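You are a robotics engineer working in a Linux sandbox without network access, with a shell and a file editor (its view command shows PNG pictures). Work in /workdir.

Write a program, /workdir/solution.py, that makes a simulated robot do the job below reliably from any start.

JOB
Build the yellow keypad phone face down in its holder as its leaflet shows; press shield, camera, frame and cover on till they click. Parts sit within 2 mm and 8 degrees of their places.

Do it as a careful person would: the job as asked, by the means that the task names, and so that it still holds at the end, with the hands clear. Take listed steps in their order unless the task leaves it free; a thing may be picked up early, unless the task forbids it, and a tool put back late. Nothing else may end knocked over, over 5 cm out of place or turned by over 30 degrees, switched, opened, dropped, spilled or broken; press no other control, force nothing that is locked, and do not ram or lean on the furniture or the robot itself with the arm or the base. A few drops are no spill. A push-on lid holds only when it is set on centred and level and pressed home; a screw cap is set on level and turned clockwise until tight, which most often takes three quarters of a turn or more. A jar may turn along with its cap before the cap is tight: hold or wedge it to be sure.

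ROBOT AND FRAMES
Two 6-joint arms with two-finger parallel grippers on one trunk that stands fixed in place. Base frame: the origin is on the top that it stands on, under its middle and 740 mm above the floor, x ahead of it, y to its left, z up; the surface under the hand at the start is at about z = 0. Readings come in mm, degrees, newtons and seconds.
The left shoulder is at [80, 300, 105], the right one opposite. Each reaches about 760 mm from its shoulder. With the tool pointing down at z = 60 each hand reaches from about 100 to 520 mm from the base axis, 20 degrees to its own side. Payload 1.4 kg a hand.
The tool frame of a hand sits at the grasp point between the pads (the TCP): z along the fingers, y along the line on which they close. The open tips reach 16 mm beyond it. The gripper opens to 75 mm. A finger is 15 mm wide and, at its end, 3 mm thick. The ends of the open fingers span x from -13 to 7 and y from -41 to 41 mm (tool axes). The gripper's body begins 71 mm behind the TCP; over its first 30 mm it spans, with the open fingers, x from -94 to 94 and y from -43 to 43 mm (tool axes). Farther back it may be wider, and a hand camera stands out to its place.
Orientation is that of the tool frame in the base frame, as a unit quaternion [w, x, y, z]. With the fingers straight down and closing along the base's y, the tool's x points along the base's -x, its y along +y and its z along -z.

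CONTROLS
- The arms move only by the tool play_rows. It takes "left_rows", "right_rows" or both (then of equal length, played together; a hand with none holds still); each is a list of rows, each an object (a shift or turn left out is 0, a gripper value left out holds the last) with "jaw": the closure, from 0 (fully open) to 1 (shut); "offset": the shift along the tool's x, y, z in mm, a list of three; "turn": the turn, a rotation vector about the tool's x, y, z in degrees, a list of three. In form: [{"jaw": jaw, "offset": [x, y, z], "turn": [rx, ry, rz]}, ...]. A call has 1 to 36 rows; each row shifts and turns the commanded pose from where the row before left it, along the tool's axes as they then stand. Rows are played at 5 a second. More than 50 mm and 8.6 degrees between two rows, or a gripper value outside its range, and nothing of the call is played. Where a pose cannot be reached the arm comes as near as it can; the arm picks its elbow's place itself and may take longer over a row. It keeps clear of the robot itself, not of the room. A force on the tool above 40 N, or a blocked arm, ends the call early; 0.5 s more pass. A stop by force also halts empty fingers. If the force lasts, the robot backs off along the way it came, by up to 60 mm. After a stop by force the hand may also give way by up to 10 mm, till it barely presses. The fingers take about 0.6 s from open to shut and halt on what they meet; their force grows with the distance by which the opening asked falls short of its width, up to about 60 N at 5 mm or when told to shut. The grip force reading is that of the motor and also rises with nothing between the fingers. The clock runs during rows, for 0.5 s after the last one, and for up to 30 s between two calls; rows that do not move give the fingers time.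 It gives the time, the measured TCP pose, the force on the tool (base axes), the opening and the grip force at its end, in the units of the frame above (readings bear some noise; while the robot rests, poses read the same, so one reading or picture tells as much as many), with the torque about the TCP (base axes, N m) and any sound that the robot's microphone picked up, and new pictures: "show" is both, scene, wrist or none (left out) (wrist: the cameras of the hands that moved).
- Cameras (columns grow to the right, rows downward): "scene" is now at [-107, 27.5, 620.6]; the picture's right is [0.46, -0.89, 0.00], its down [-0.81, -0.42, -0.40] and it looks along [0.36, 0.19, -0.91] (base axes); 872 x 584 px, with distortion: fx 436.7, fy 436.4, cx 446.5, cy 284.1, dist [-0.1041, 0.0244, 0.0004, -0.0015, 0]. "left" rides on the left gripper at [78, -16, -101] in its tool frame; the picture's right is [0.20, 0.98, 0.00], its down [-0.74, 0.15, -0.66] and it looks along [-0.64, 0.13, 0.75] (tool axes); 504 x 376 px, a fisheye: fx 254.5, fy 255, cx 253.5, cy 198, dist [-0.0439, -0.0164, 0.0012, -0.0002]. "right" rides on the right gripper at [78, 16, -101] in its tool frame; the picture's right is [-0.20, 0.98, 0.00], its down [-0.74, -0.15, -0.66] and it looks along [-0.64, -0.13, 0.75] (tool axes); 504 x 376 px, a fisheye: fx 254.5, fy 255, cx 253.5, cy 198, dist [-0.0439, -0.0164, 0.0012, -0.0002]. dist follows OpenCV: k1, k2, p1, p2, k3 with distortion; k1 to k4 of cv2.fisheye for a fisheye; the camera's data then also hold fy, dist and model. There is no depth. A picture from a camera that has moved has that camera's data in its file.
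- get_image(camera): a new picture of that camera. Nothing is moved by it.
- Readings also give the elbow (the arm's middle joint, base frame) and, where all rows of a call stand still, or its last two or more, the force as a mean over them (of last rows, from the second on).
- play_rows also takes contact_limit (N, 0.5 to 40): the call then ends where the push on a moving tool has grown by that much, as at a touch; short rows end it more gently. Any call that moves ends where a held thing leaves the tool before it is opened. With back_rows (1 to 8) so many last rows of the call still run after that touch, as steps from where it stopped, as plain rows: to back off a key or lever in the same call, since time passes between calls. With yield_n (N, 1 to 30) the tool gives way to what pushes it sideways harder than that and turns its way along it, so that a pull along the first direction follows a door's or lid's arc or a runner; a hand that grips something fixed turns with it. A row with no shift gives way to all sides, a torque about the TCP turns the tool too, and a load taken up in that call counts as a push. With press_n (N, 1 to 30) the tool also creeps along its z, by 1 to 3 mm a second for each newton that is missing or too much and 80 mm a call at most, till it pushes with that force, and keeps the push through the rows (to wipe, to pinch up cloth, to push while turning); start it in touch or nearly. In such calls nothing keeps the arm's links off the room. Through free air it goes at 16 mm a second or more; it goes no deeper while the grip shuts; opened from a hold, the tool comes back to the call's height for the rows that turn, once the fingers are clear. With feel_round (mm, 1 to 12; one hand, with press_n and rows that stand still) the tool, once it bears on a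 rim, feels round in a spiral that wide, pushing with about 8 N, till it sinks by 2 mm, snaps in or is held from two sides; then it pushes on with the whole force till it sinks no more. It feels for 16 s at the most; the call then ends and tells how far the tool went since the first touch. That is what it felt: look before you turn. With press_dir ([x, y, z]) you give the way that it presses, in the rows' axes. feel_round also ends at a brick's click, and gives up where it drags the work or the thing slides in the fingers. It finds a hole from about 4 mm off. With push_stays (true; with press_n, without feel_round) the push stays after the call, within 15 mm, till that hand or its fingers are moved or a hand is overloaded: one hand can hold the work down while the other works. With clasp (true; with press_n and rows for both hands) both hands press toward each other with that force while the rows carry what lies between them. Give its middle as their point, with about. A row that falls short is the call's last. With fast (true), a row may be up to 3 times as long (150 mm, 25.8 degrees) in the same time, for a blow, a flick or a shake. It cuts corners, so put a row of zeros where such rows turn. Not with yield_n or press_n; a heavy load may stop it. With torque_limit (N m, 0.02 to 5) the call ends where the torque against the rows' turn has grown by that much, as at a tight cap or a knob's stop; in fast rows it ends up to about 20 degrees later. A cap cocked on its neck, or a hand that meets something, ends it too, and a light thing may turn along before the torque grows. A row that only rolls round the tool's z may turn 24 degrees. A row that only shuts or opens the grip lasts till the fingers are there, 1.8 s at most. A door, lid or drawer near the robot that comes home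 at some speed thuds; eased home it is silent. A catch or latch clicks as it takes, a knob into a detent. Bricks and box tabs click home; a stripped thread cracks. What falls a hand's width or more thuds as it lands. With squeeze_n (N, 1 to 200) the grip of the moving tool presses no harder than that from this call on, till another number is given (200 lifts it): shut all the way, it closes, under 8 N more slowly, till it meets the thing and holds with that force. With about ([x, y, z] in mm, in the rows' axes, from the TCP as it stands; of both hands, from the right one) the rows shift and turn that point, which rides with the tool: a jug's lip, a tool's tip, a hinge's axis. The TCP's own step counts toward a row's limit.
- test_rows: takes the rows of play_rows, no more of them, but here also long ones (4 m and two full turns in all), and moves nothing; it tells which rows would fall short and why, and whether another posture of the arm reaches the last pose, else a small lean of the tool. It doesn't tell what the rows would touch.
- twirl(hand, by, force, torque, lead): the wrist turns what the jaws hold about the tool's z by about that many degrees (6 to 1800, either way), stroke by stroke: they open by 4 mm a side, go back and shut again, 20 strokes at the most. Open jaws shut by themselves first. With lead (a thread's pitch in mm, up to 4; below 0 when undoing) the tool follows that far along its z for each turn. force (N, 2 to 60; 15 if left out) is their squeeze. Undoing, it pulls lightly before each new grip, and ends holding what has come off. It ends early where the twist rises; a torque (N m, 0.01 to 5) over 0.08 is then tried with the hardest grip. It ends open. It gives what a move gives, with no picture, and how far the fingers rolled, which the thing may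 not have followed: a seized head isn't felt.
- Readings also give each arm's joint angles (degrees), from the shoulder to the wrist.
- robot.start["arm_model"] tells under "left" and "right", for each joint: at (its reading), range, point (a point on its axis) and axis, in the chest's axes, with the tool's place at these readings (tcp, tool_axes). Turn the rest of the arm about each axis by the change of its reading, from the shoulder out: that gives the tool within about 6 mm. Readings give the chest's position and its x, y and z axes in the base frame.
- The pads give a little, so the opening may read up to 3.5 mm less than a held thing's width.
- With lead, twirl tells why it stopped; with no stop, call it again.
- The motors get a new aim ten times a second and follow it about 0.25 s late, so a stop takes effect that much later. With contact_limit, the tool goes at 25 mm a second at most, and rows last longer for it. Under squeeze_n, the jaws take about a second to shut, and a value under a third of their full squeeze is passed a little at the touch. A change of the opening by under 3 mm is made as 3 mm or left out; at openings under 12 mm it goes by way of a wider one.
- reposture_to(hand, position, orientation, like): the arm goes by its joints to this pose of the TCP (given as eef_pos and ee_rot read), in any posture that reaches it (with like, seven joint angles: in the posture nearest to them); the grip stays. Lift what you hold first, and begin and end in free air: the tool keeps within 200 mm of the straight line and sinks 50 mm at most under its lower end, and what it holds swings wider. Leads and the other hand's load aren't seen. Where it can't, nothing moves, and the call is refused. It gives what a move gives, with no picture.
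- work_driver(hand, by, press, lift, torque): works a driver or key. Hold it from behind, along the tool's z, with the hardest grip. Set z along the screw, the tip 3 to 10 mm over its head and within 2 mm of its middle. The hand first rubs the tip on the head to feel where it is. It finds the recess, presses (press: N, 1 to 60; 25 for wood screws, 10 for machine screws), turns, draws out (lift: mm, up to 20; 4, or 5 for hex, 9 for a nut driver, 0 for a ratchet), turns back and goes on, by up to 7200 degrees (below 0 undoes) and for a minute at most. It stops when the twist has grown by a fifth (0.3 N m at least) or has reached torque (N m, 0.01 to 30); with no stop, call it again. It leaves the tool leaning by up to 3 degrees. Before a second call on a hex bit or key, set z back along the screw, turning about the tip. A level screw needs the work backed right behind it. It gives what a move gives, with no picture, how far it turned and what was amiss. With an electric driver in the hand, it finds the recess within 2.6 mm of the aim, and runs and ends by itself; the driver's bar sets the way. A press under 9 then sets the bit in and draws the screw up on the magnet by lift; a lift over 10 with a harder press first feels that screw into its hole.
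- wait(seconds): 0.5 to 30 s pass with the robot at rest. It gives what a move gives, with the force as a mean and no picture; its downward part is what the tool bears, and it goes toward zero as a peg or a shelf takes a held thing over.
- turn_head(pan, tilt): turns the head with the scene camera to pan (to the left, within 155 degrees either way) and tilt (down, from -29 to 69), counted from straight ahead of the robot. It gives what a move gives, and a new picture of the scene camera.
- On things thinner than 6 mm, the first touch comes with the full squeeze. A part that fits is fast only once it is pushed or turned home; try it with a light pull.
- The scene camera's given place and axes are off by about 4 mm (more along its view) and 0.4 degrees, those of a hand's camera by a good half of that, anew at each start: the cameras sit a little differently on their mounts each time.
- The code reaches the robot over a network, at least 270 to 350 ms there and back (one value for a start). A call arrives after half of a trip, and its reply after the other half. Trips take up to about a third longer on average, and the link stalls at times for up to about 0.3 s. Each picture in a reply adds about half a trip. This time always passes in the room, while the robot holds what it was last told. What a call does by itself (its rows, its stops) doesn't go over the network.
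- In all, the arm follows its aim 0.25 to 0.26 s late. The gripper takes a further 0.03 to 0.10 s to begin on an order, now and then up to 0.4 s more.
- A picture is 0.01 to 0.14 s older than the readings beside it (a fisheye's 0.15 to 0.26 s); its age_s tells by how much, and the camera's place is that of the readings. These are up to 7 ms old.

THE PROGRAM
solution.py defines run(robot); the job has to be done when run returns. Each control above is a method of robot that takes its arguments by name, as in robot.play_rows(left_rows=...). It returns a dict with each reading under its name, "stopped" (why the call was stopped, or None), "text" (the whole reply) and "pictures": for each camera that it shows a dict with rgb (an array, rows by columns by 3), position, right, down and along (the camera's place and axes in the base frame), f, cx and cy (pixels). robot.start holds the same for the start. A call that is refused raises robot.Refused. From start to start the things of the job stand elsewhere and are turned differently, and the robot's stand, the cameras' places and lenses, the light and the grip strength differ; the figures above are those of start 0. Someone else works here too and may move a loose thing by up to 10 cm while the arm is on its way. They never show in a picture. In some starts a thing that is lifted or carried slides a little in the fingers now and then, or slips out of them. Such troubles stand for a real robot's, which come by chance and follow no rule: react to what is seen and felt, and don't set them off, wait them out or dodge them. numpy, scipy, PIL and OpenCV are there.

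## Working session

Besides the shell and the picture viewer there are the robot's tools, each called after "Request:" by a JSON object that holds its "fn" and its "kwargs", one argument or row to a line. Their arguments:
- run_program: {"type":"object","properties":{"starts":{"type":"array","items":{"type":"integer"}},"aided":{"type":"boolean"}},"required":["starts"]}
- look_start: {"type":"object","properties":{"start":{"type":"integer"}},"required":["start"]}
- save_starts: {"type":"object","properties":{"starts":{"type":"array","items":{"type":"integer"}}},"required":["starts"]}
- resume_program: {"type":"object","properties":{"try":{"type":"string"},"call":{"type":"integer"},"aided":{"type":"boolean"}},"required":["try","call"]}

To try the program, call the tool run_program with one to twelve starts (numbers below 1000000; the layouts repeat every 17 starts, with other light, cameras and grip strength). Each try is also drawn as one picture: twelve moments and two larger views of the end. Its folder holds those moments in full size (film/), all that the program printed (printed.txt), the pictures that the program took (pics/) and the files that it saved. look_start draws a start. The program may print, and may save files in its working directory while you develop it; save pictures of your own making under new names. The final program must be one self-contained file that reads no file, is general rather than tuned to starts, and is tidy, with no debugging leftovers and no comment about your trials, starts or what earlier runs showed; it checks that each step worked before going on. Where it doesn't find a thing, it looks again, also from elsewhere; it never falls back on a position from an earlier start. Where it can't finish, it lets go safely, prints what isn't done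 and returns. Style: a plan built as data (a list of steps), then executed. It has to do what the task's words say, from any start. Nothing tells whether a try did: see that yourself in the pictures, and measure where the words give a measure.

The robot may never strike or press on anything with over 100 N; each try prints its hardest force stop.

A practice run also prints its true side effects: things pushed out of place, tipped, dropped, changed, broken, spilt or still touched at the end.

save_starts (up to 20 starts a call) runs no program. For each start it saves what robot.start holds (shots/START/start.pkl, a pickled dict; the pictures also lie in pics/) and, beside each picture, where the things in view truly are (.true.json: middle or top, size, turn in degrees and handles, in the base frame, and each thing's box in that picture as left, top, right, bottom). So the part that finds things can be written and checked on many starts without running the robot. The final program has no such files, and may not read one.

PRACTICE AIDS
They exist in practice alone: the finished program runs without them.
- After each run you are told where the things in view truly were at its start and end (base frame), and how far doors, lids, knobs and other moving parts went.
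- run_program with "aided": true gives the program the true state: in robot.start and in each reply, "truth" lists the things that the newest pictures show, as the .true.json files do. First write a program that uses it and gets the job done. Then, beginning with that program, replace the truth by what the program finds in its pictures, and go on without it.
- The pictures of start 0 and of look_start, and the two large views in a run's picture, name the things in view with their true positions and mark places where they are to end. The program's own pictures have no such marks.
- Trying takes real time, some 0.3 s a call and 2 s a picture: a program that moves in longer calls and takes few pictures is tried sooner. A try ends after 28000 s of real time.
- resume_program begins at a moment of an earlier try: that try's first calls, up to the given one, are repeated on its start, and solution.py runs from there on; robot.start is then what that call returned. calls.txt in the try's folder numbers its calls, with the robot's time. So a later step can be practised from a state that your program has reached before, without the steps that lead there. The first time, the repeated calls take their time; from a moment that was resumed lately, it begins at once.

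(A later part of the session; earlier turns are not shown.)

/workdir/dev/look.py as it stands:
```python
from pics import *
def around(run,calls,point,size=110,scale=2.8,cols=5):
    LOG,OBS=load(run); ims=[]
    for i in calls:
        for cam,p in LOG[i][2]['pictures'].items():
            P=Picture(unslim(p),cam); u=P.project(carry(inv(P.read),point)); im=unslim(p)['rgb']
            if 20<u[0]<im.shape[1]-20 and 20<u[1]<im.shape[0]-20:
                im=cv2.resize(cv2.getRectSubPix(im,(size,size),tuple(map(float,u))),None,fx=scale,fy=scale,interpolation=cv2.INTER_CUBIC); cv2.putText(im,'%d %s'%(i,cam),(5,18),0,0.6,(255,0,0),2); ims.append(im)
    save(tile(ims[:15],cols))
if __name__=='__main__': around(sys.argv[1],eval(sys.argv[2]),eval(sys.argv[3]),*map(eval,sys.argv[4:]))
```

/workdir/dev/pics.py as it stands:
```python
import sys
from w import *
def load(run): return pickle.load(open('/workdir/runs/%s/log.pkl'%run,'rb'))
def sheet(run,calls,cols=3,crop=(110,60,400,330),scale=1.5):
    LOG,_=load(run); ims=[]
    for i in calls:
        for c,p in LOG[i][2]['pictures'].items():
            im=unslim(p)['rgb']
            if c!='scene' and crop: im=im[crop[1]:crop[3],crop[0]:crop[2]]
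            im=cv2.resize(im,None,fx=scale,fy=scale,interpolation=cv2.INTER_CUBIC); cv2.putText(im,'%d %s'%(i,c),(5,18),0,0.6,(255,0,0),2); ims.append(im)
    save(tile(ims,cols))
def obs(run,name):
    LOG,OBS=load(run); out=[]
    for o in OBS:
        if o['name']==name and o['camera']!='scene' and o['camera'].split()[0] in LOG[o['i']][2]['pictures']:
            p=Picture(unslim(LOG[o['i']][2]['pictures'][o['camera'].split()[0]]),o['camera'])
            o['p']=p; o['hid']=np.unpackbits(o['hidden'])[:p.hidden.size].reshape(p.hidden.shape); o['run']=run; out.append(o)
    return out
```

```bash
cd /workdir; grep -v "   see\|scout" runs/036_start51/lines.txt | grep -E "TROUBLE|FOUND|=====" | sed -n 1,40p | cut -c1-200; cat dev/src/h_sight.py | sed -n 60,120p; cat dev/x_flat.py
```

```text
[0] ===== survey
[7] ===== take_stock
[11] ===== gauge_fingers
[21] TROUBLE None
[23] ===== fit shell
[38] ===== fit earpiece
[67] ===== fit keypad
[73] TROUBLE the left arm stopped short: stopped in row 9 (left hand): the held thing left the tool; the commanded pose is now the measured one
[82]  FOUND keypad holder [310.3  168.89  26.47  -7.23   1.44 -89.96] [[310.0, 168.0, 28.0], [21.0, 35.0], -90.0, 7]
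[105] ===== fit display
[115]  FOUND display None [162.78 167.23  -0.02  -0.01   0.   -85.38] [[162.0, 165.0, 2.0], [0.0, 4.0], -85.0, 0]
[132] ===== check shell earpiece keypad display
[135] ===== fit board
[141] TROUBLE the left arm stopped short: stopped in row 9 (left hand): the held thing left the tool; the commanded pose is now the measured one
[156]  FOUND board holder [351.96 219.87  16.86 -28.68 -29.53 -80.12] [[350.0, 219.0, 17.0], [0.0, 35.0], -83.0, 38]
[162] TROUBLE the fingers did not close on the board
[168]  FOUND board holder [352.41 216.36  17.13 -29.48 -28.17 -84.26] [[351.0, 215.0, 17.0], [0.0, 35.0], -87.0, 37]
[172] TROUBLE the fingers did not close on the board
[178]  FOUND board holder [352.34 219.31  16.47 -30.89 -32.84 -82.3 ] [[351.0, 218.0, 17.0], [0.0, 34.0], -86.0, 41]
[178] TROUBLE no hand can take the board
[190]  FOUND board holder [352.23 219.53  16.5  -30.79 -32.86 -82.29] [[351.0, 218.0, 17.0], [0.0, 34.0], -86.0, 41]
[190] TROUBLE no hand can take the board
[202]  FOUND board holder [352.28 219.67  16.43 -30.82 -32.81 -82.29] [[351.0, 218.0, 17.0], [0.0, 34.0], -86.0, 41]
[202] TROUBLE no hand can take the board
[214]  FOUND board holder [352.25 219.82  16.46 -30.76 -32.93 -82.33] [[351.0, 218.0, 17.0], [0.0, 34.0], -86.0, 41]
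[214] TROUBLE no hand can take the board
[226]  FOUND board holder [352.26 219.8   16.44 -30.89 -32.88 -82.32] [[351.0, 218.0, 17.0], [0.0, 34.0], -86.0, 41]
[226] TROUBLE no hand can take the board
[238]  FOUND board holder [352.18 219.79  16.51 -30.87 -32.94 -82.28] [[351.0, 218.0, 17.0], [0.0, 34.0], -86.0, 41]
[238] TROUBLE no hand can take the board
[250]  FOUND board holder [352.19 220.02  16.49 -30.78 -32.99 -82.33] [[351.0, 218.0, 17.0], [0.0, 34.0], -86.0, 41]
[250] TROUBLE no hand can take the board
[262]  FOUND board holder [352.14 220.1   16.46 -30.8  -32.94 -82.3 ] [[351.0, 218.0, 17.0], [0.0, 34.0], -86.0, 41]
[262] TROUBLE no hand can take the board
[274]  FOUND board holder [352.1  220.14  16.47 -30.83 -32.97 -82.3 ] [[351.0, 218.0, 17.0], [0.0, 34.0], -86.0, 41]
[274] TROUBLE no hand can take the board
[286]  FOUND board holder [352.09 220.27  16.4  -30.92 -33.09 -82.28] [[351.0, 218.0, 17.0], [0.0, 34.0], -86.0, 41]
[286] TROUBLE no hand can take the board
[298]  FOUND board holder [352.01 220.25  16.5  -30.86 -32.96 -82.26] [[351.0, 218.0, 17.0], [0.0, 34.0], -86.0, 41]
[298] TROUBLE no hand can take the board
        start = fit(picture, shape, guess, doubt, 2 * cell, start, hidden, (low, high), backdrop, 6).place
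    found = fit(picture, shape, guess, doubt, cell, start, hidden, (low, high), backdrop)
    step = step_of(inv(guess) @ found.place)
    found.surprise = np.sqrt(step @ np.linalg.solve(doubt, step))
    if slack is not None and found.seen > 0.15 and (found.match < least or found.surprise > 4.5):
        world.loosen(name, slack)
        return observe(world, picture, name, hidden, without, least, over=over)
    found.taken = found.match > least and found.seen > 0.15 and found.surprise < 7
    if found.taken:
        world.learn(slope, doubt, step, found.information)
    return found


def observe_fingers(world, hand):
    """Learns how the hand's camera sits on its mount from the look of the empty fingers."""
    picture, shape = hand.picture(), Shape(fingers_look(hand.width), FINGER_SECTIONS[0, 0])
    guess, slope = world.between(hand.camera, hand.side + " fingers")
    doubt = slope @ world.cov @ slope.T + doubt_of(0.15, 0.1, 0.25, 0.02, 0.02, 0.02)
    window = ((-10, -hand.width / 2 - 12), (42, hand.width / 2 + 12))
    found = fit(picture, shape, guess, doubt, 1.2, window=window)
    found = fit(picture, shape, guess, doubt, 0.5, found.place, window=window)
    if found.match > 0.8:
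        world.learn(slope, doubt, step_of(inv(guess) @ found.place), found.information)
    return found


def fixture_at(world, place, margin):
    """The holder or rack that a pose lies on or close by, or None."""
    gaps = {name: (np.abs((inv(world.pose(name)) @ place)[:2, 3]) - LOOKS[name][0][0].max(0)).max() for name in FIXTURES}
    name = min(gaps, key=gaps.get)
    return name if gaps[name] < margin else None


def radius_of(name):
    return np.hypot(*PARTS[name].size[:2]) / 2


def underside(name, inset=0.0):
    """A grid of points over a part's underside."""
    x, y = np.meshgrid(*(np.linspace(inset - size / 2, size / 2 - inset, 2 + int(size / 2)) for size in PARTS[name].size[:2]))
    return np.c_[x.ravel(), y.ravel(), np.zeros(x.size)]


class Relief:
    """How high the things on the map stand over the table, each a millimetre wider than it is."""
    CORNER, CELL = np.array([0.0, -750.0]), 0.5

    def __init__(self, world, *without):
        self.heights = np.zeros((3000, 1400), np.float32)
        places = {name: world.pose(name) for name in LOOKS if name in world.places and not {*without} & {*stack_of(world, name)}}
        tops = [carry(places[name], np.c_[outline, np.full(len(outline), high)]) for name in places for outline, _, high, _ in LOOKS[name]]
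        for top in sorted(tops, key=lambda top: top[:, 2].max()):
            corners = np.round((top[:, :2] - self.CORNER) / self.CELL * 16).astype(np.int32)
            cv2.fillPoly(self.heights, [corners], float(top[:, 2].max()), shift=4)
        self.heights = cv2.dilate(self.heights, cv2.getStructuringElement(cv2.MORPH_ELLIPSE, (5, 5)))

    def gaps(self, place, points):
        """How high some points of a frame lie over the relief."""
        points = carry(place, points)
        x, y = np.clip(np.round((points[:, :2] - self.CORNER) / self.CELL), 0, np.array(self.heights.shape[::-1]) - 1).astype(int).T
        return points[:, 2] - self.heights[y, x]
CAP=200
def experiment(robot):
    job=Job(robot); bench,world=job.bench,job.world
    job.survey(); job.take_stock(); job.gauge_fingers()
    rng=np.random.default_rng(int(abs(robot.start['left_eef_pos'][0])*10))
    hy=world.pose('holder')[1,3]
    for name in ('board','board','sim'):
        say('=====',name)
        try:
            if name not in world.places: continue
            move=Planner(bench,name).plan(False); job.move=move
            relief=Relief(world,name); spots=[]
            for x in range(170,480,10):
                for y in range(-330,330,10):
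                    P=flat(x,y,0.3,yaw_of(world.pose(name))+rng.uniform(-20,20))
                    if abs(y-hy)<260 and relief.gaps(P,underside(name,-16)).min()>-1 and move.hand.reaches(P@move.grasp.hold): spots.append((np.linalg.norm(P[:2,3]-world.pose(name)[:2,3])+rng.uniform(0,80),P))
            P=min(spots,key=lambda s:s[0])[1]
            job.origin=Berth('holder',world.pose(name,'holder'))
            pick(bench,move); move.berth=Berth('holder',inv(world.pose('holder'))@P); lay_down(bench,move)
            job.finder.lose(name,close_by=True)
        except Trouble as t: job.recover(t); continue
        misses=Counter()
        for k in range(3):
            try:
                job.shift(job.finder.find(name),misses,False); say('TRIAL ok',name,k,true(name)); break
            except Trouble as t: job.recover(t); say('TRIAL miss',name,k,job.move.hand.width,true(name))
        else:
            if name=='board' and name in world.places: world.forget(name)
```

```bash
cd /workdir; sed -n 150,242p dev/src/e_things.py
```

```text
    """The look of a part that stands on a long side, with its top facing -y."""
    (body, _, _, colour), *marks = moved(look, 0, 0, 0, 90 * (np.ptp(look[0][0][:, 0]) < length - 2))
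    prisms = box(0, 0, np.ptp(body[:, 0]), thickness + 0.4, 0, np.ptp(body[:, 1]), (*colour[:3], 0.9))
    for outline, _, _, colour in marks:
        (x, z), (width, span) = outline.mean(0) + (0, height / 2), np.ptp(outline, axis=0) * (1 if len(outline) == 4 else 0.9)
        prisms += panel(x, -thickness / 2 - 0.2, width, z - span / 2, z + span / 2, (*colour[:3], 0.9))
    return prisms


def overturned_look(look):
    """The look of a part that lies upside down."""
    outline, low, high, colour = look[0]
    return [(outline, min(low, 0.8), high, colour)]


@dataclass
class Part:
    size: tuple             # width, length and height of what the fingers take hold of
    look: list
    tips: tuple             # least and greatest height of the finger ends over its underside when it is held
    grips: str = "x"        # the axes along which the fingers may close to put it in its seat, best first
    rack: str = None        # the rack that has a slot for it
    slot: tuple = None
    host: str = None        # what it goes into
    seat: tuple = None
    depth: float = 1.6      # how high over its seat it is when it, or the fingers, meet the guides
    play: float = 0.5       # how far it can shift in its seat
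    room: float = 75.0      # the most that the fingers may open round it in its seat
    proud: float = 0.0      # how high it sits until it has clicked
    same: int = 360         # the least turn after which it is the same again
    squeeze: float = 20.0
    give: float = 3.5       # the most that the pads give in a sound grip: they give more on a bare corner
    card: bool = False      # so light and thin that one finger alone would flick it away
    spots: tuple = ()       # where to press it home

    @property
    def tiny(self):
        """Whether it is narrower than a finger, and hardly covers enough pixels to show its height."""
        return min(self.size[:2]) < 10


RACK_TOP = 13.0
BIG, SMALL = "housing rack", "small rack"
PARTS = {
    "shell": Part((56, 134, 4.8), shell_look(), (0.5, 2.8), "x", BIG, (129.2, 0.3), "holder", (0, 0, 22), 2.5, play=1.0),
    "earpiece": Part((16, 8, 3.7), earpiece_look(), (0.8, 2.2), "x", SMALL, (42.1, -111.8), "shell", (0, 55.9, 1.6), room=23, same=180),
    "keypad": Part((45, 47, 5.3), keypad_look(), (1.8, 3.6), "y", SMALL, (-35.2, -90.1), "shell", (0, -31.9, 0.2), room=56),
    "display": Part((42, 52, 3.6), display_look(), (0.0, 1.9), "x", SMALL, (-35.2, -7.9), "shell", (0, 21.1, 1.6), room=45.5),
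    "board": Part((48, 125, 1.3), board_look(), (-1.5, -0.2), "x", BIG, (43, 0.3), "shell", (0, -0.1, 6.15), 2.5),
    "camera": Part((9, 9, 3.6), camera_look(), (0.8, 2.1), "x", SMALL, (42.1, -36.8), "board", (0, 53.2, 1.1), room=15, proud=1.1, same=90,
                   spots=((0, 0, 3.9),)),
    "shield": Part((26, 18, 3.6), shield_look(), (0.0, 1.8), "yx", SMALL, (42.1, -76), "board", (7, 33.2, 1.2), proud=1.2, same=180,
                   spots=((0, 0, 3.6),)),
    "motor": Part((7, 15, 4.2), motor_look(), (0.8, 2.4), "xy", SMALL, (42.1, 38.5), "board", (-16, 33.1, 1.1), same=180),
    "lamp": Part((8, 8, 3.5), lamp_look(), (0.6, 1.9), "x", SMALL, (42.1, 0.3), "board", (-16, 53.2, 1.1), room=15, same=90),
    "sim": Part((25, 15, 0.8), sim_look(), (-3.0, -1.8), "yx", SMALL, (42.1, 116.6), "board", (0, -10, 1.1), 3.0,
                squeeze=12, give=1.1, card=True),
    "speaker": Part((22, 15, 4), speaker_look(), (0.3, 2.2), "yx", SMALL, (42.1, 78.6), "board", (2, -52, 1.1), same=180),
    "frame": Part((56, 134, 5), frame_look(), (0.5, 2.8), "x", BIG, (-43.4, 0.2), "shell", (0, -0.1, 4.3), 2.0, proud=1.0,
                  spots=((0, 26, 8.9), (0, -44, 8.9))),
    "battery": Part((38, 56, 4.9), battery_look(), (0.3, 2.8), "x", SMALL, (-35.2, 78.6), "frame", (0, -9, 4.9), 3.3),
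    "cover": Part((56, 134, 7), cover_look(), (1.0, 4.0), "x", BIG, (-129.4, 0.2), "frame", (0, 0, 5.0), 3.0, proud=1.2,
                  spots=((0, 0, 7), (0, 40, 7), (0, -40, 7))),
}
SIDE, OVER = " on its side", " upside down"
for small in ("earpiece", "camera", "shield", "motor", "lamp", "speaker"):
    level = PARTS[small]
    standing = max(level.size[:2]), level.size[2], min(level.size[:2])
    long_axes = "".join(axis for axis, size in zip("xy", level.size) if size == standing[0])
    PARTS[small + SIDE] = Part(standing, standing_look(level.look, *standing), standing[2] / 2 + np.array([-1.5, 0.5]))
    PARTS[small + OVER] = Part(level.size, overturned_look(level.look), level.tips, long_axes, same=level.same)
LOOKS = {name: part.look for name, part in PARTS.items()}
LOOKS.update({"holder": holder_look(), BIG: housing_rack_look(), SMALL: small_rack_look()})
FIXTURES = ("holder", BIG, SMALL)
RACK_HALVES = {BIG: [(85, 0, 0), (-85, 0, 0)], SMALL: [(0, -65, 0), (0, 65, 0)]}

# A finger's cross-sections: height over its end, near and far edge, inner and outer face.
FINGER_SECTIONS = np.array([(1.8, -6.4, 4.6, 0, 2.6), (4.8, -6.3, 7.5, 0, 3.35), (9.8, -6.2, 12.2, 0.1, 4.3),
                            (17.8, -6.2, 19.6, 0.3, 5.6), (29.8, -6.4, 30, 0.9, 7.8), (43.8, -6.4, 41.5, 1.7, 13.7),
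                            (57.8, -6, 52, 2.7, 21), (73.8, -6, 52, 2.7, 27)])
PALM = np.array([(x, y, z) for x in (10, 45) for y in (-52, 52) for z in (70, 125)], float)


def finger_section(height, width, side):
    """The corners of one finger's cross-section, in the hand's frame."""
    near, far, inner, outer = (np.interp(height, FINGER_SECTIONS[:, 0], column) for column in FINGER_SECTIONS.T[1:])
    corners = np.array([(near, inner), (far, inner), (far, outer), (near, outer)]) + (0, width / 2)
    return (corners * (1, side))[::side]


def fingers_look(width):
    return [(finger_section(height + 0.5, width, side), height, height + 1, (42, 42, 43, 1))
            for side in (-1, 1) for height in FINGER_SECTIONS[0, 0] + np.arange(50)]
```

```bash
cd /workdir/dev; python look.py 036_start51 "[153,155,167,177]" "(350,200,17)" 220 2 2>&1 | tail -3; ls ../runs/036_start51; sed -n 176,182p ../runs/036_start51/calls.txt | cut -c1-200
```

```text
calls.txt
film
film.png
lines.txt
log.pkl
pics
printed.txt
solution.py
176 622.9 s play_rows
177 626.8 s play_rows
178 632.0 s play_rows
179 646.9 s play_rows
180 650.1 s play_rows
181 659.5 s play_rows
182 669.0 s play_rows
```

View /workdir/tmp/a.png

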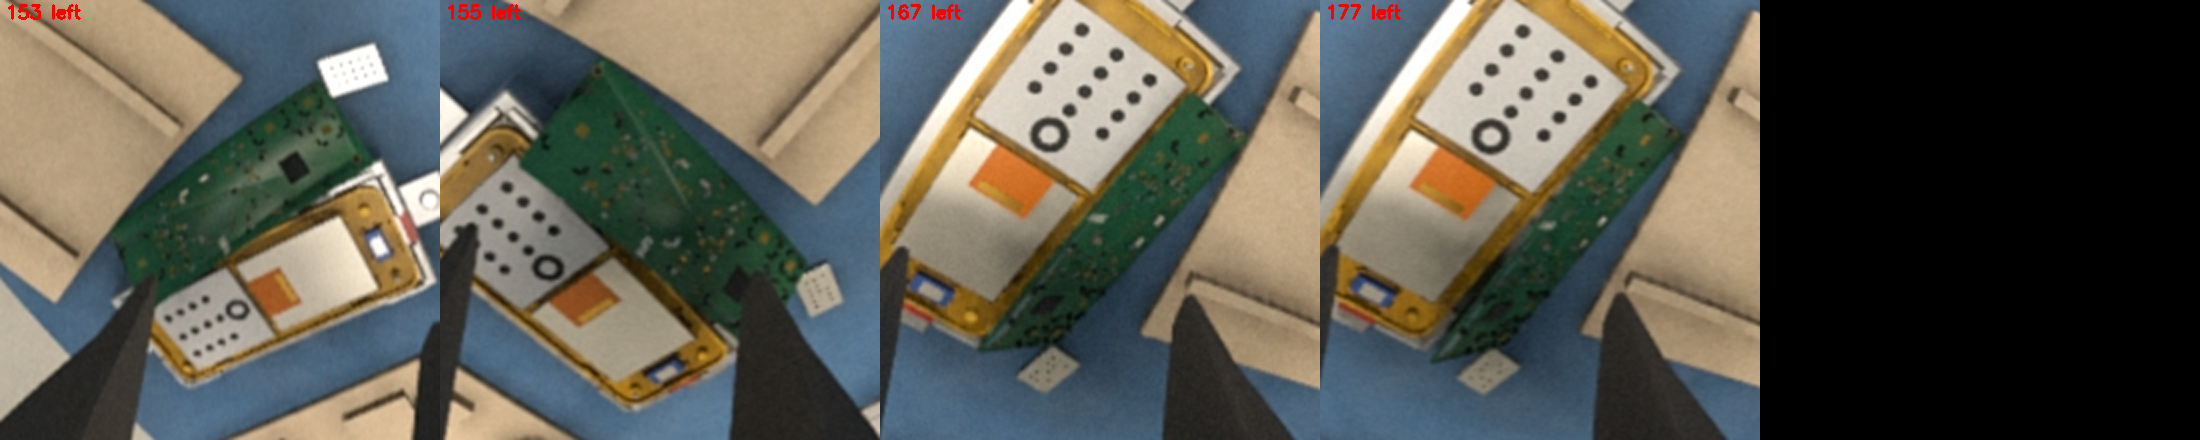

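```bash
cd /workdir/dev; ls; ls ../runs | sed 's/_start.*//' | uniq -c | tr '\n' ' '; echo; cat x_drop.py 2>/dev/null; grep -l "no hand can take" ../runs/0[23]*/lines.txt | xargs -I{} sh -c 'echo {} $(grep -c "no hand can take" {}) $(grep "no hand can take" {} | cut -d" " -f8- | sort | uniq | tr "\n" ",")'
```

```text
aligned.pkl
an1.py
an2.py
an3.py
b1.log
base.py
bundle.py
cam.py
cf.py
coll.py
crops.py
ct.py
d1.py
d2.py
d3.py
d4.py
d5.py
data.py
db
dbg.py
dbg2.py
e_things_bundle.py
e_things_prebundle.py
e_tmp.py
ed.py
f0.py
f1.py
f2.py
f3.py
f4.py
f5.py
f6.py
fingers.pkl
fr.py
g1.py
g2.py
g3.py
g4.py
g5.py
g6.py
glob_t.py
gn.py
head.py
hy.py
ins0.py
ins1.py
ins2.log
ins2.py
ins3.log
k1.py
k2.py
k3.py
k4.py
k5.py
k6.py
kin.py
l1.py
l2.py
l3.py
l4.py
look.py
ls_truth.py
m0.py
m1.py
m2.py
m3.py
mk.sh
mont.py
mos.py
norm.py
obs.pkl
old_chain.py
old_shape.py
old_vision.py
oor.py
p1.log
par.py
pics.py
pl.py
plot.py
pm.py
pm_1hrack.pkl
pm_2srack.pkl
pm_3holder.pkl
pm_4display.pkl
pm_4lamp.pkl
pm_4shield.pkl
r1.py
r2.py
re0.py
reach.py
rp.py
rs.py
s1.py
simtr.py
sl.py
slips.py
src
src_017
src_018
src_020
src_026
src_035
stops.py
t.py
t1.log
t1.py
t2.log
tone.py
tu.py
tune.py
v.py
w.py
wa.py
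x_coax.py
x_collect.py
x_dev.py
x_flat.py
x_flip.py
x_fr.py
x_one.py
x_self.py
x_setup.py
x_sim.py
x_touch.py
x_two.py
      1 002       1 003       1 004       1 005       1 006       3 007      12 008       1 009       2 010       2 011       3 012       4 013       3 014       4 015       5 016       6 017       3 018      12 019       5 020       1 021       1 022       1 023       2 024       2 025       4 026       4 027       4 028       8 029       4 030       4 031       4 032       3 033       8 034       6 035      12 036       6 037 
../runs/020_start0/lines.txt 1 lamp,
../runs/029_start29/lines.txt 7 sim,
../runs/034_start33/lines.txt 13 sim,
../runs/036_start51/lines.txt 11 board,
```

```bash
cd /workdir; cat dev/slips.py | head -30; for d in runs/0{26,27,28,29,30,31,32,33,34,35,36}_start*; do grep -v "   see" $d/lines.txt | awk -v d=$d '/=====/{st=$0} /left the tool/{print d, st; want=1; next} /FOUND/{if(want){print "     ", $0; want=0}}' | cut -c1-170; done
```

```text
import pickle,glob,sys
for f in sorted(glob.glob('/workdir/runs/0[12]*/log.pkl')):
    if f.split('/')[3]<sys.argv[1]: continue
    try: L=pickle.load(open(f,'rb'))[0]; L[0][2]
    except Exception as e: continue
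    for i,(n,k,o) in enumerate(L):
        if o.get('stopped') and 'left the tool' in o['stopped']:
            side='left' if 'left hand' in o['stopped'] else 'right'; p=o[side+'_eef_pos']; before={}
            for j in range(i): before.update({t['name']:t for t in L[j][2].get('truth') or []})
            q=L[i-1][2][side+'_eef_pos']
            c=[t for t in before.values() if 'rack' not in t['name']]
            if not c: continue
            last=max(j for j in range(i) if L[j][2].get('truth')); q=L[last][2][side+'_eef_pos']
            name=min(c,key=lambda t:sum((a-b)**2 for a,b in zip(t['centre'],(q[0],q[1],q[2]-16))))['name']
            after=next((t for j in range(i+1,min(len(L),i+40)) for t in L[j][2].get('truth') or [] if t['name']==name),None)
            print(f.split('/')[3],i,name,'tcp',[round(x) for x in p],'rows',len(k.get(side+'_rows')),o['stopped'][8:17],'->',after and (after['centre'],after['tilt']))
runs/026_start14 [86] ===== fit display
      [117]  FOUND display housing rack [262.22  33.9   14.08   8.06  -0.12 141.82] [[261.0, 32.0, 15.0], [10.0, 21.0], 142.0, 6]
runs/026_start14 [172] ===== fit camera
      [187]  FOUND camera small rack [ 351.48 -280.43    6.76  -19.29    0.21   27.28] [[351.0, -281.0, 8.0], [6.0, 10.0], -150.0, 180]
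runs/026_start14 [204] ===== press camera
      [278]  FOUND camera holder [ 392.31 -115.64   31.09  -13.45  -22.05   -0.83] [[391.0, -117.0, 33.0], [29.0, 37.0], -92.0, 23]
runs/028_start14 [335] ===== fit sim
      [354]  FOUND sim holder [ 337.7  -133.69   29.62   -0.08   -0.09  -84.66] [[337.0, -135.0, 30.0], [29.0, 32.0], -85.0, 4]
runs/028_start2 [299] ===== fit sim
runs/029_start24 [427] ===== fit sim
runs/029_start29 [232] ===== fit motor
      [248]  FOUND motor on its side holder [ 377.55 -113.83   29.7    -0.      0.02   -1.54] [[377.0, -113.0, 33.0], [29.0, 38.0], 180.0, 90]
runs/034_start33 [108] ===== fit display
      [146]  FOUND display small rack [ 429.9  -231.21   11.2    -2.81  -36.68  168.35] [[430.0, -233.0, 13.0], [0.0, 25.0], 172.0, 25]
runs/034_start35 [73] ===== fit keypad
      [89]  FOUND keypad holder [314.86 -27.49  26.23   6.07   1.33 -90.38] [[315.0, -27.0, 28.0], [22.0, 34.0], -90.0, 6]
runs/036_start49 [291] ===== fit sim
runs/036_start51 [67] ===== fit keypad
      [82]  FOUND keypad holder [310.3  168.89  26.47  -7.23   1.44 -89.96] [[310.0, 168.0, 28.0], [21.0, 35.0], -90.0, 7]
runs/036_start51 [135] ===== fit board
      [156]  FOUND board holder [351.96 219.87  16.86 -28.68 -29.53 -80.12] [[350.0, 219.0, 17.0], [0.0, 35.0], -83.0, 38]
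runs/036_start54 [110] ===== fit board
      [127]  FOUND board housing rack [375.5    3.23  13.18   0.02   0.   -89.99] [[376.0, 3.0, 15.0], [13.0, 16.0], -90.0, 0]
runs/036_start57 [143] ===== fit board
      [208]  FOUND board housing rack [417.72  48.22  14.9    3.42   1.37 -90.41] [[418.0, 49.0, 15.0], [13.0, 16.0], -92.0, 0]
runs/036_start57 [534] ===== fit cover
      [574]  FOUND cover holder [368.   -89.25  28.55 -24.33 -18.35 -87.32] [[368.0, -94.0, 30.0], [9.0, 50.0], -88.0, 28]
```

```bash
cd /workdir; for d in 028_start14 028_start2 029_start24 036_start49; do echo == $d; grep -v "   see" runs/$d/lines.txt | awk '/===== fit sim/{on=1} /===== fit speaker/{on=0} on' | grep -v scout | cut -c1-190 | head -14; done
```

```text
== 028_start14
[335] ===== fit sim
[335] right sim kind (0, 90, 0) hold [ 0.    0.89 -0.19  7.85 -7.85 89.75] open 37 clear 5.37 to board [  0.  -10.    1.1   0.    0.    0. ] tip 0.00 cost 26.80
[341]   pick err [-0.26 -0.5  -0.07 -0.23  0.13 -0.11]
[343]   in hand [ 0.75  0.01 -0.31  0.02 -0.06 -0.06] 23.70
[344]   in hand [ 0.66  0.02 -0.41  0.14  0.14 -0.25] 23.70
[345] TROUBLE the right arm stopped short: stopped in row 1 (right hand): the held thing left the tool; the commanded pose is now the measured one
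[351]  confirm sim 0.90 [ 337.63 -133.62   30.3    -2.91   -4.67  -84.6 ] 5.02 3 [[337.0, -135.0, 30.0], [29.0, 32.0], -85.0, 4]
[354]  confirm sim 0.91 [ 337.71 -133.6    30.28   -3.7    -4.34  -84.6 ] 5.20 3 [[337.0, -135.0, 30.0], [29.0, 32.0], -85.0, 4]
[354]  FOUND sim holder [ 337.7  -133.69   29.62   -0.08   -0.09  -84.66] [[337.0, -135.0, 30.0], [29.0, 32.0], -85.0, 4]
[354] right sim kind (1, 90, 0) hold [  0.89   0.     1.38   0.   -10.     0.  ] open 27 clear 0.30 to small rack [ 42.1 -76.   13.    0.    0.    0. ] tip 0.00 cost 68.69
[357]   feel sim -1.19
[357]   pick err [-0.51 -0.49 -0.64 -0.2   0.26 -0.27]
[359]   in hand [ 0.25  0.01 -1.32  0.05  1.65  0.03] 14.30
[368] right sim kind (0, 90, 0) hold [ 0.   0.9 -1.3  0.   0.  90. ] open 37 clear 5.59 to board [  0.  -10.    1.1   0.    0.    0. ] tip 0.00 cost 14.27
== 028_start2
[299] ===== fit sim
[306]  confirm sim 0.87 [481.38  -8.4   13.04  -0.67   2.15 -89.89] 2.03 3 [[481.0, -7.0, 13.0], [13.0, 14.0], -90.0, 0]
[309]  confirm sim 0.87 [481.57  -8.32  13.02   0.6    0.44 -90.17] 0.67 3 [[481.0, -7.0, 13.0], [13.0, 14.0], -90.0, 0]
[309]  FOUND sim small rack [481.54  -8.3   13.03   0.01   0.01 -90.17] [[481.0, -7.0, 13.0], [13.0, 14.0], -90.0, 0]
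[309] left sim kind (0, 90, 1) hold [  0.     4.01   2.37  27.41 -27.41  86.94] open 37 clear 5.50 to board [  0.  -10.    1.1   0.    0.    0. ] tip 0.00 cost 55.48
[313]   pick err [ 0.26 -0.5   0.17 -0.3  -0.04  0.18]
[315] TROUBLE the left arm stopped short: stopped in row 6 (left hand): the held thing left the tool; the commanded pose is now the measured one
[321]  confirm sim 0.40 [480.29 -17.1   12.92   5.71   1.11 108.23] 4.99 3 [[479.0, -16.0, 13.0], [13.0, 14.0], 106.0, 180]
[324]  confirm sim 0.34 [480.35 -17.07  12.87   3.43   0.07 108.65] 2.94 3 [[479.0, -16.0, 13.0], [13.0, 14.0], 106.0, 180]
[333]  confirm sim 0.39 [379.39 161.68  32.54  14.08  -6.22 -87.7 ] 13.92 3 [[479.0, -16.0, 13.0], [13.0, 14.0], 106.0, 180]
[336]  confirm sim 0.37 [378.95 161.61  31.98  12.37  -9.35 -91.08] 13.91 3 [[479.0, -16.0, 13.0], [13.0, 14.0], 106.0, 180]
[339]  confirm sim 0.35 [480.9  -16.71  12.55   9.79   1.71 107.73] 8.54 3 [[479.0, -16.0, 13.0], [13.0, 14.0], 106.0, 180]
[342]  confirm sim 0.35 [480.69 -16.79  12.69   3.28   1.03 107.55] 2.95 3 [[479.0, -16.0, 13.0], [13.0, 14.0], 106.0, 180]
[345]  confirm sim 0.21 [370.72  82.34  12.54  -4.6  -23.06 -92.25] 21.02 3 [[479.0, -16.0, 13.0], [13.0, 14.0], 106.0, 180]
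== 029_start24
[427] ===== fit sim
[427] right sim kind (0, 90, 0) hold [ 0.    0.89 -1.29  7.85 -7.85 89.75] open 37 clear 4.25 to board [  0.  -10.    1.1   0.    0.    0. ] tip 0.00 cost 30.30
[432]   pick err [-0.36  0.56  0.45 -0.04  0.13  0.21]
[433] TROUBLE the fingers did not close on the sim
[439]  confirm sim 0.91 [ 482.08 -206.31   13.06   -0.64    0.31  -89.97] 0.64 3 [[481.0, -206.0, 13.0], [13.0, 14.0], -90.0, 0]
[439]  FOUND sim small rack [ 482.08 -206.31   12.9    -0.01    0.01  -89.97] [[481.0, -206.0, 13.0], [13.0, 14.0], -90.0, 0]
[439] right sim kind (1, 270, 0) hold [ -0.9   0.   -2.9   0.    0.  180. ] open 27 clear 3.79 to board [  0.  -10.    1.1   0.    0.    0. ] tip 0.00 cost 35.94
[445]   pick err [-0.45  0.39  0.53  0.29 -0.09 -0.44]
[447]   in hand [ 0.18  0.02  0.45  0.1  -0.29 -0.13] 14.00
[448] TROUBLE the right arm stopped short: stopped in row 5 (right hand): the held thing left the tool; the commanded pose is now the measured one
[453]  confirm sim 0.08 [431.56 -37.35   4.56  13.69 -32.22  92.36] 31.21 3 [[441.0, -164.0, 6.0], [6.0, 7.0], -11.0, 180]
[456]  confirm sim 0.20 [ 441.3  -163.95    8.25   -4.5    10.39  -11.64] 11.30 3 [[441.0, -164.0, 6.0], [6.0, 7.0], -11.0, 180]
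[459]  confirm sim 0.23 [378.06 -36.14  31.48  -6.93  -3.68  89.26] 7.08 3 [[441.0, -164.0, 6.0], [6.0, 7.0], -11.0, 180]
[466]  confirm sim 0.28 [ 441.45 -163.95    8.14   -7.24    9.93  -10.87] 12.27 3 [[441.0, -164.0, 6.0], [6.0, 7.0], -11.0, 180]
== 036_start49
[291] ===== fit sim
[291] right sim kind (0, 90, 0) hold [ 0.    0.89 -1.29  7.85 -7.85 89.75] open 37 clear 4.41 to board [  0.  -10.    1.1   0.    0.    0. ] tip 0.00 cost 30.43
[295]   pick err [ 0.03  0.02  0.39 -0.14 -0.06 -0.03]
[301]   in hand [-0.05  0.    0.6   0.03 -0.07 -0.04] 24.40
[302] TROUBLE the right arm stopped short: stopped in row 11 (right hand): the held thing left the tool; the commanded pose is now the measured one
[308]  confirm sim 0.36 [ 379.77 -138.59   32.34  -10.2    -8.29   87.77] 11.89 3 [[337.0, -136.0, 31.0], [29.0, 32.0], -145.0, 174]
[311]  confirm sim 0.35 [ 380.06 -139.53   32.04   11.96   -9.88  -88.15] 14.02 3 [[337.0, -136.0, 31.0], [29.0, 32.0], -145.0, 174]
[314]  confirm sim 0.31 [ 337.98 -137.81   30.04   -9.03  -12.64 -142.76] 11.80 3 [[337.0, -136.0, 31.0], [29.0, 32.0], -145.0, 174]
[317]  confirm sim 0.35 [ 337.86 -137.76   29.93   -6.9   -23.25 -141.04] 18.50 3 [[337.0, -136.0, 31.0], [29.0, 32.0], -145.0, 174]
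[324]  confirm sim 0.36 [ 379.74 -138.57   32.32   -6.64  -20.69   90.  ] 19.53 3 [[337.0, -136.0, 31.0], [29.0, 32.0], -145.0, 174]
[327]  confirm sim 0.36 [ 380.09 -139.6    32.02   10.88  -11.36  -88.54] 14.20 3 [[337.0, -136.0, 31.0], [29.0, 32.0], -145.0, 174]
[330]  confirm sim 0.34 [ 337.83 -137.78   30.26   -8.62  -12.3  -143.09] 11.40 3 [[337.0, -136.0, 31.0], [29.0, 32.0], -145.0, 174]
[333]  confirm sim 0.34 [ 338.   -137.87   29.92   -6.3    -6.09 -144.  ] 6.63 3 [[337.0, -136.0, 31.0], [29.0, 32.0], -145.0, 174]
[336]  confirm sim 0.23 [ 302.53 -300.97   12.27   10.17   -4.94  -92.71] 10.11 3 [[337.0, -136.0, 31.0], [29.0, 32.0], -145.0, 174]
```

```bash
cd /workdir/dev; cp -r src src_037; grep -n '.\{121,\}' src/*.py | grep -v "say(" | cut -d/ -f2- 
```

```text
c_vision.py:100:        return Painting(layers[0][..., :3], cover, layers[1][..., :2] / 255, layers[1][..., 2] / 6 - float(inv(place)[2, 3]) * cover)
c_vision.py:249:        seen, drawn, use = contrast(image, valid), contrast(model, valid), grow(front.cover > 0.01, 3) * ~grow(valid < 0.5, 1)
c_vision.py:301:        scores += 0.45 * cv2.matchTemplate(edges, outline / (np.linalg.norm(outline, axis=-1).sum() + 1e-6), cv2.TM_CCORR)
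e_things.py:27:    for x, y, width, length in ((-16.0, 53.0, 8, 8), (0, 53.1, 9, 9), (-16.1, 33.1, 7, 15), (1.9, -52.0, 22, 15), (7.0, 33.1, 26, 18)):
e_things.py:28:        look += guides(x, y, width + 0.8, length + 0.9, leg, leg, 1.1, top, 2.9, black) + box(x, y, 4.2, 4.3, top, top, gold)
e_things.py:65:    look = box(0, 0, 45.1, 46.9, 2.2, top, rubber) + disc(0, 15.8, 11.7, top, top, dark) + disc(0, 15.7, 6.3, top, top, rubber)
e_things.py:127:    look = box(*outline, 0, 22, (47, 61, 76, 1)) + box(*outline, 22, 22, steel) + box(0, 71.3, 17.2, 4.7, 22, 22, (130, 48, 42))
e_things.py:154:        (x, z), (width, span) = outline.mean(0) + (0, height / 2), np.ptp(outline, axis=0) * (1 if len(outline) == 4 else 0.9)
e_things.py:194:    "shell": Part((56, 134, 4.8), shell_look(), (0.5, 2.8), "x", BIG, (129.2, 0.3), "holder", (0, 0, 22), 2.5, play=1.0),
e_things.py:195:    "earpiece": Part((16, 8, 3.7), earpiece_look(), (0.8, 2.2), "x", SMALL, (42.1, -111.8), "shell", (0, 55.9, 1.6), room=23, same=180),
e_things.py:196:    "keypad": Part((45, 47, 5.3), keypad_look(), (1.8, 3.6), "y", SMALL, (-35.2, -90.1), "shell", (0, -31.9, 0.2), room=56),
e_things.py:197:    "display": Part((42, 52, 3.6), display_look(), (0.0, 1.9), "x", SMALL, (-35.2, -7.9), "shell", (0, 21.1, 1.6), room=45.5),
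e_things.py:199:    "camera": Part((9, 9, 3.6), camera_look(), (0.8, 2.1), "x", SMALL, (42.1, -36.8), "board", (0, 53.2, 1.1), room=15, proud=1.1, same=90,
e_things.py:201:    "shield": Part((26, 18, 3.6), shield_look(), (0.0, 1.8), "yx", SMALL, (42.1, -76), "board", (7, 33.2, 1.2), proud=1.2, same=180,
e_things.py:203:    "motor": Part((7, 15, 4.2), motor_look(), (0.8, 2.4), "xy", SMALL, (42.1, 38.5), "board", (-16, 33.1, 1.1), same=180),
e_things.py:204:    "lamp": Part((8, 8, 3.5), lamp_look(), (0.6, 1.9), "x", SMALL, (42.1, 0.3), "board", (-16, 53.2, 1.1), room=15, same=90),
e_things.py:207:    "speaker": Part((22, 15, 4), speaker_look(), (0.3, 2.2), "yx", SMALL, (42.1, 78.6), "board", (2, -52, 1.1), same=180),
e_things.py:208:    "frame": Part((56, 134, 5), frame_look(), (0.5, 2.8), "x", BIG, (-43.4, 0.2), "shell", (0, -0.1, 4.3), 2.0, proud=1.0,
g_hand.py:4:REACH_DRAG = 0.0021                                     # and the shoulder farther, for each mm that the hand reaches out
g_hand.py:10:ARM_DOUBT = np.diag(np.r_[np.array([0.4, 0.4, 0.5, 2.2, 1.8, 2.2] + [0.5] * 6 + [15, 15, 15, 0.2, 0.3, 0.2]) ** 2, LOOSE_DOUBT])
g_hand.py:102:        return DRAG + SHOULDER * REACH_DRAG * self.distance(carry(self.chain.hand(angles), (0, 0, 130))) + self.extra_drag
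g_hand.py:117:            count = int(max(np.linalg.norm(legs[:, :3], axis=1).max() / 38, np.linalg.norm(legs[:, 3:], axis=1).max() / 7,
g_hand.py:150:        self.extra_drag = np.where(far, 0.7 * self.extra_drag, np.clip(self.extra_drag - 0.25 * near_miss * np.sign(way), -0.15, 0.2))
g_hand.py:177:        self.play([self.angles - SAG + self.shoulder(-depth) + SHOULDER * (self.drag(self.angles) + 0.5)] * 4, pace=0.16, **options)
g_hand.py:192:        wanted = np.array([False, not level, False, shifts[3] > within, shifts[4] > within, abs(change[5]) > yaw_within])
g_hand.py:210:            self.note(self.robot.play_rows(**{self.side + "_rows": rows}, squeeze_n=squeeze, **{"show": "wrist"} if look else {}))
g_hand.py:216:        reply = self.reply if self.side in (self.reply.get("pictures") or {}) else self.robot.get_image(camera=self.side)
h_sight.py:48:    pixel = np.linalg.norm(eye - np.clip(eye * (1, 1, 0), low + (high - low) / 4, high - (high - low) / 4)) / picture.focal[0]
h_sight.py:88:    gaps = {name: (np.abs((inv(world.pose(name)) @ place)[:2, 3]) - LOOKS[name][0][0].max(0)).max() for name in FIXTURES}
h_sight.py:99:    x, y = np.meshgrid(*(np.linspace(inset - size / 2, size / 2 - inset, 2 + int(size / 2)) for size in PARTS[name].size[:2]))
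h_sight.py:109:        places = {name: world.pose(name) for name in LOOKS if name in world.places and not {*without} & {*stack_of(world, name)}}
h_sight.py:110:        tops = [carry(places[name], np.c_[outline, np.full(len(outline), high)]) for name in places for outline, _, high, _ in LOOKS[name]]
h_sight.py:119:        x, y = np.clip(np.round((points[:, :2] - self.CORNER) / self.CELL), 0, np.array(self.heights.shape[::-1]) - 1).astype(int).T
i_bench.py:45:        stops = [hand.over(hand.angles, max(0.0, cruise - here[2, 3])), hand.over(there, max(rise, cruise - goal[2, 3]))]
i_bench.py:46:        near = np.linalg.norm((goal - here)[:2, 3]) < 45 and here[2, 3] > goal[2, 3] + rise - 14 and not self.cramped(goal)
i_bench.py:53:                goal = hand_pose(point, hand.bearing(point), pitch) @ flat(0, 0, height / np.cos(np.radians(pitch)), roll)
j_find.py:51:    backdrops = {fixture: (Shape(assemble(world, fixture)), inv(view.place) @ world.pose(fixture)) for fixture in FIXTURES}
j_find.py:69:            fine = fit(view, shape, thing, doubt, max(0.7 * pixel, radius / 50), rough.place, backdrop=backdrop, rounds=6)
j_find.py:104:    near = sightings(world, views[0], postures_of(name), flat(*lead.place[:2, 3], bottom), 14 + radius_of(name) / 4, True)
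j_find.py:174:        """Places to look at, and rolls of the wrist: where the part was last, round that, and then all over the table."""
j_find.py:206:                found = sightings(self.world, view, postures_of(name) if name == wanted else [name], plane, reach, name == wanted)
j_find.py:207:                leads += [replace(lead, roll=roll) for lead in found if lead.promise > LIKELY and lead.place[0, 3] < FAR]
j_find.py:216:            self.leads[name] = [other for other in self.leads[name] if np.linalg.norm((other.place - lead.place)[:2, 3]) > 15]
k_moves.py:8:                + [(x, y, z) for x, z in ((41.5, 44), (47, 51), (52, 58), (52, 74)) for y in (-30, -20, -10, 10, 20, 30)])
k_moves.py:50:    """How a held part leans as it is set down on a rack: tipped on purpose, or else so far that the hand need not lean."""
k_moves.py:74:        self.bench, self.world, self.name, self.part, self.misses = bench, bench.world, name, PARTS[name], misses or Counter()
k_moves.py:76:        corners = np.vstack([carry(self.world.pose(fixture), np.pad(LOOKS[fixture][0][0], ((0, 0), (0, 1)))) for fixture in FIXTURES])
k_moves.py:95:                        berths = [berth for berth in planner.stages() if np.linalg.norm(self.place_of(berth)[:3, 3] - here) > 45]
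k_moves.py:115:                berths += [Berth(other.rack, flat(*spot, yaw)) for yaw in range(0, 360, 45 if small and other.size[0] > 30 else 180)]
k_moves.py:116:        return [berth for berth in berths if self.relief.gaps(self.place_of(berth), underside(self.name, -3)).min() > -1.5]
k_moves.py:154:        """What a pose of the hand costs: for the wrist's roll, the arm's reach, and the gripper low over unknown ground."""
k_moves.py:160:        risk = (outside[:2] * np.interp(z[:2], (60, 100), (0.7, 0.25))).max() + min(outside[2], 50) * np.interp(z[2], (10, 45), (1.5, 0))
k_moves.py:169:            holds = {tip: hold for tip, hold in holds.items() if hold[2, 2] > 0.5 and (grasp.final or not (seat or tip))}
l_parts.py:91:            if hand.trim(pose((*(jitter or (0, 0)), 0)) @ goal(part.depth), within, np.degrees(2 * within / max(part.size[:2]))):
l_parts.py:98:        offset = lie[:2, 3] + ray[:2] / ray[2] * (np.clip(lie[2, 3], 0, part.depth + part.proud + 2 * part.card) - lie[2, 3])
l_parts.py:113:        return world.pose(berth.host) @ berth.place @ landing(name, move.grasp.hold, berth.tip) @ world.pose(hand.side, name)
l_parts.py:175:        world.put(name, PARTS[name].host, raised(nearest_seat(world, name), proud[name]), doubt_of(1, 1, 1, *tilt, 2 * tilt.min()))
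m_job.py:48:        for _, thing in search(picture, Shape(assemble(world, name)), world.pose(name, "scene"), 460, range(-40, 41, 4), 3.0):
m_job.py:116:        """Takes a part a move nearer to its seat, or just to a rack, unless a neighbour has to be moved out of the way first."""
m_job.py:149:        """Presses a part till it clicks. One that does not is taken out, what is beneath it checked, and put in again."""
m_job.py:198:        berths = sorted(planner.stages(), key=lambda berth: berth.cost + planner.awkwardness(hand, planner.place_of(berth) @ hold))
```

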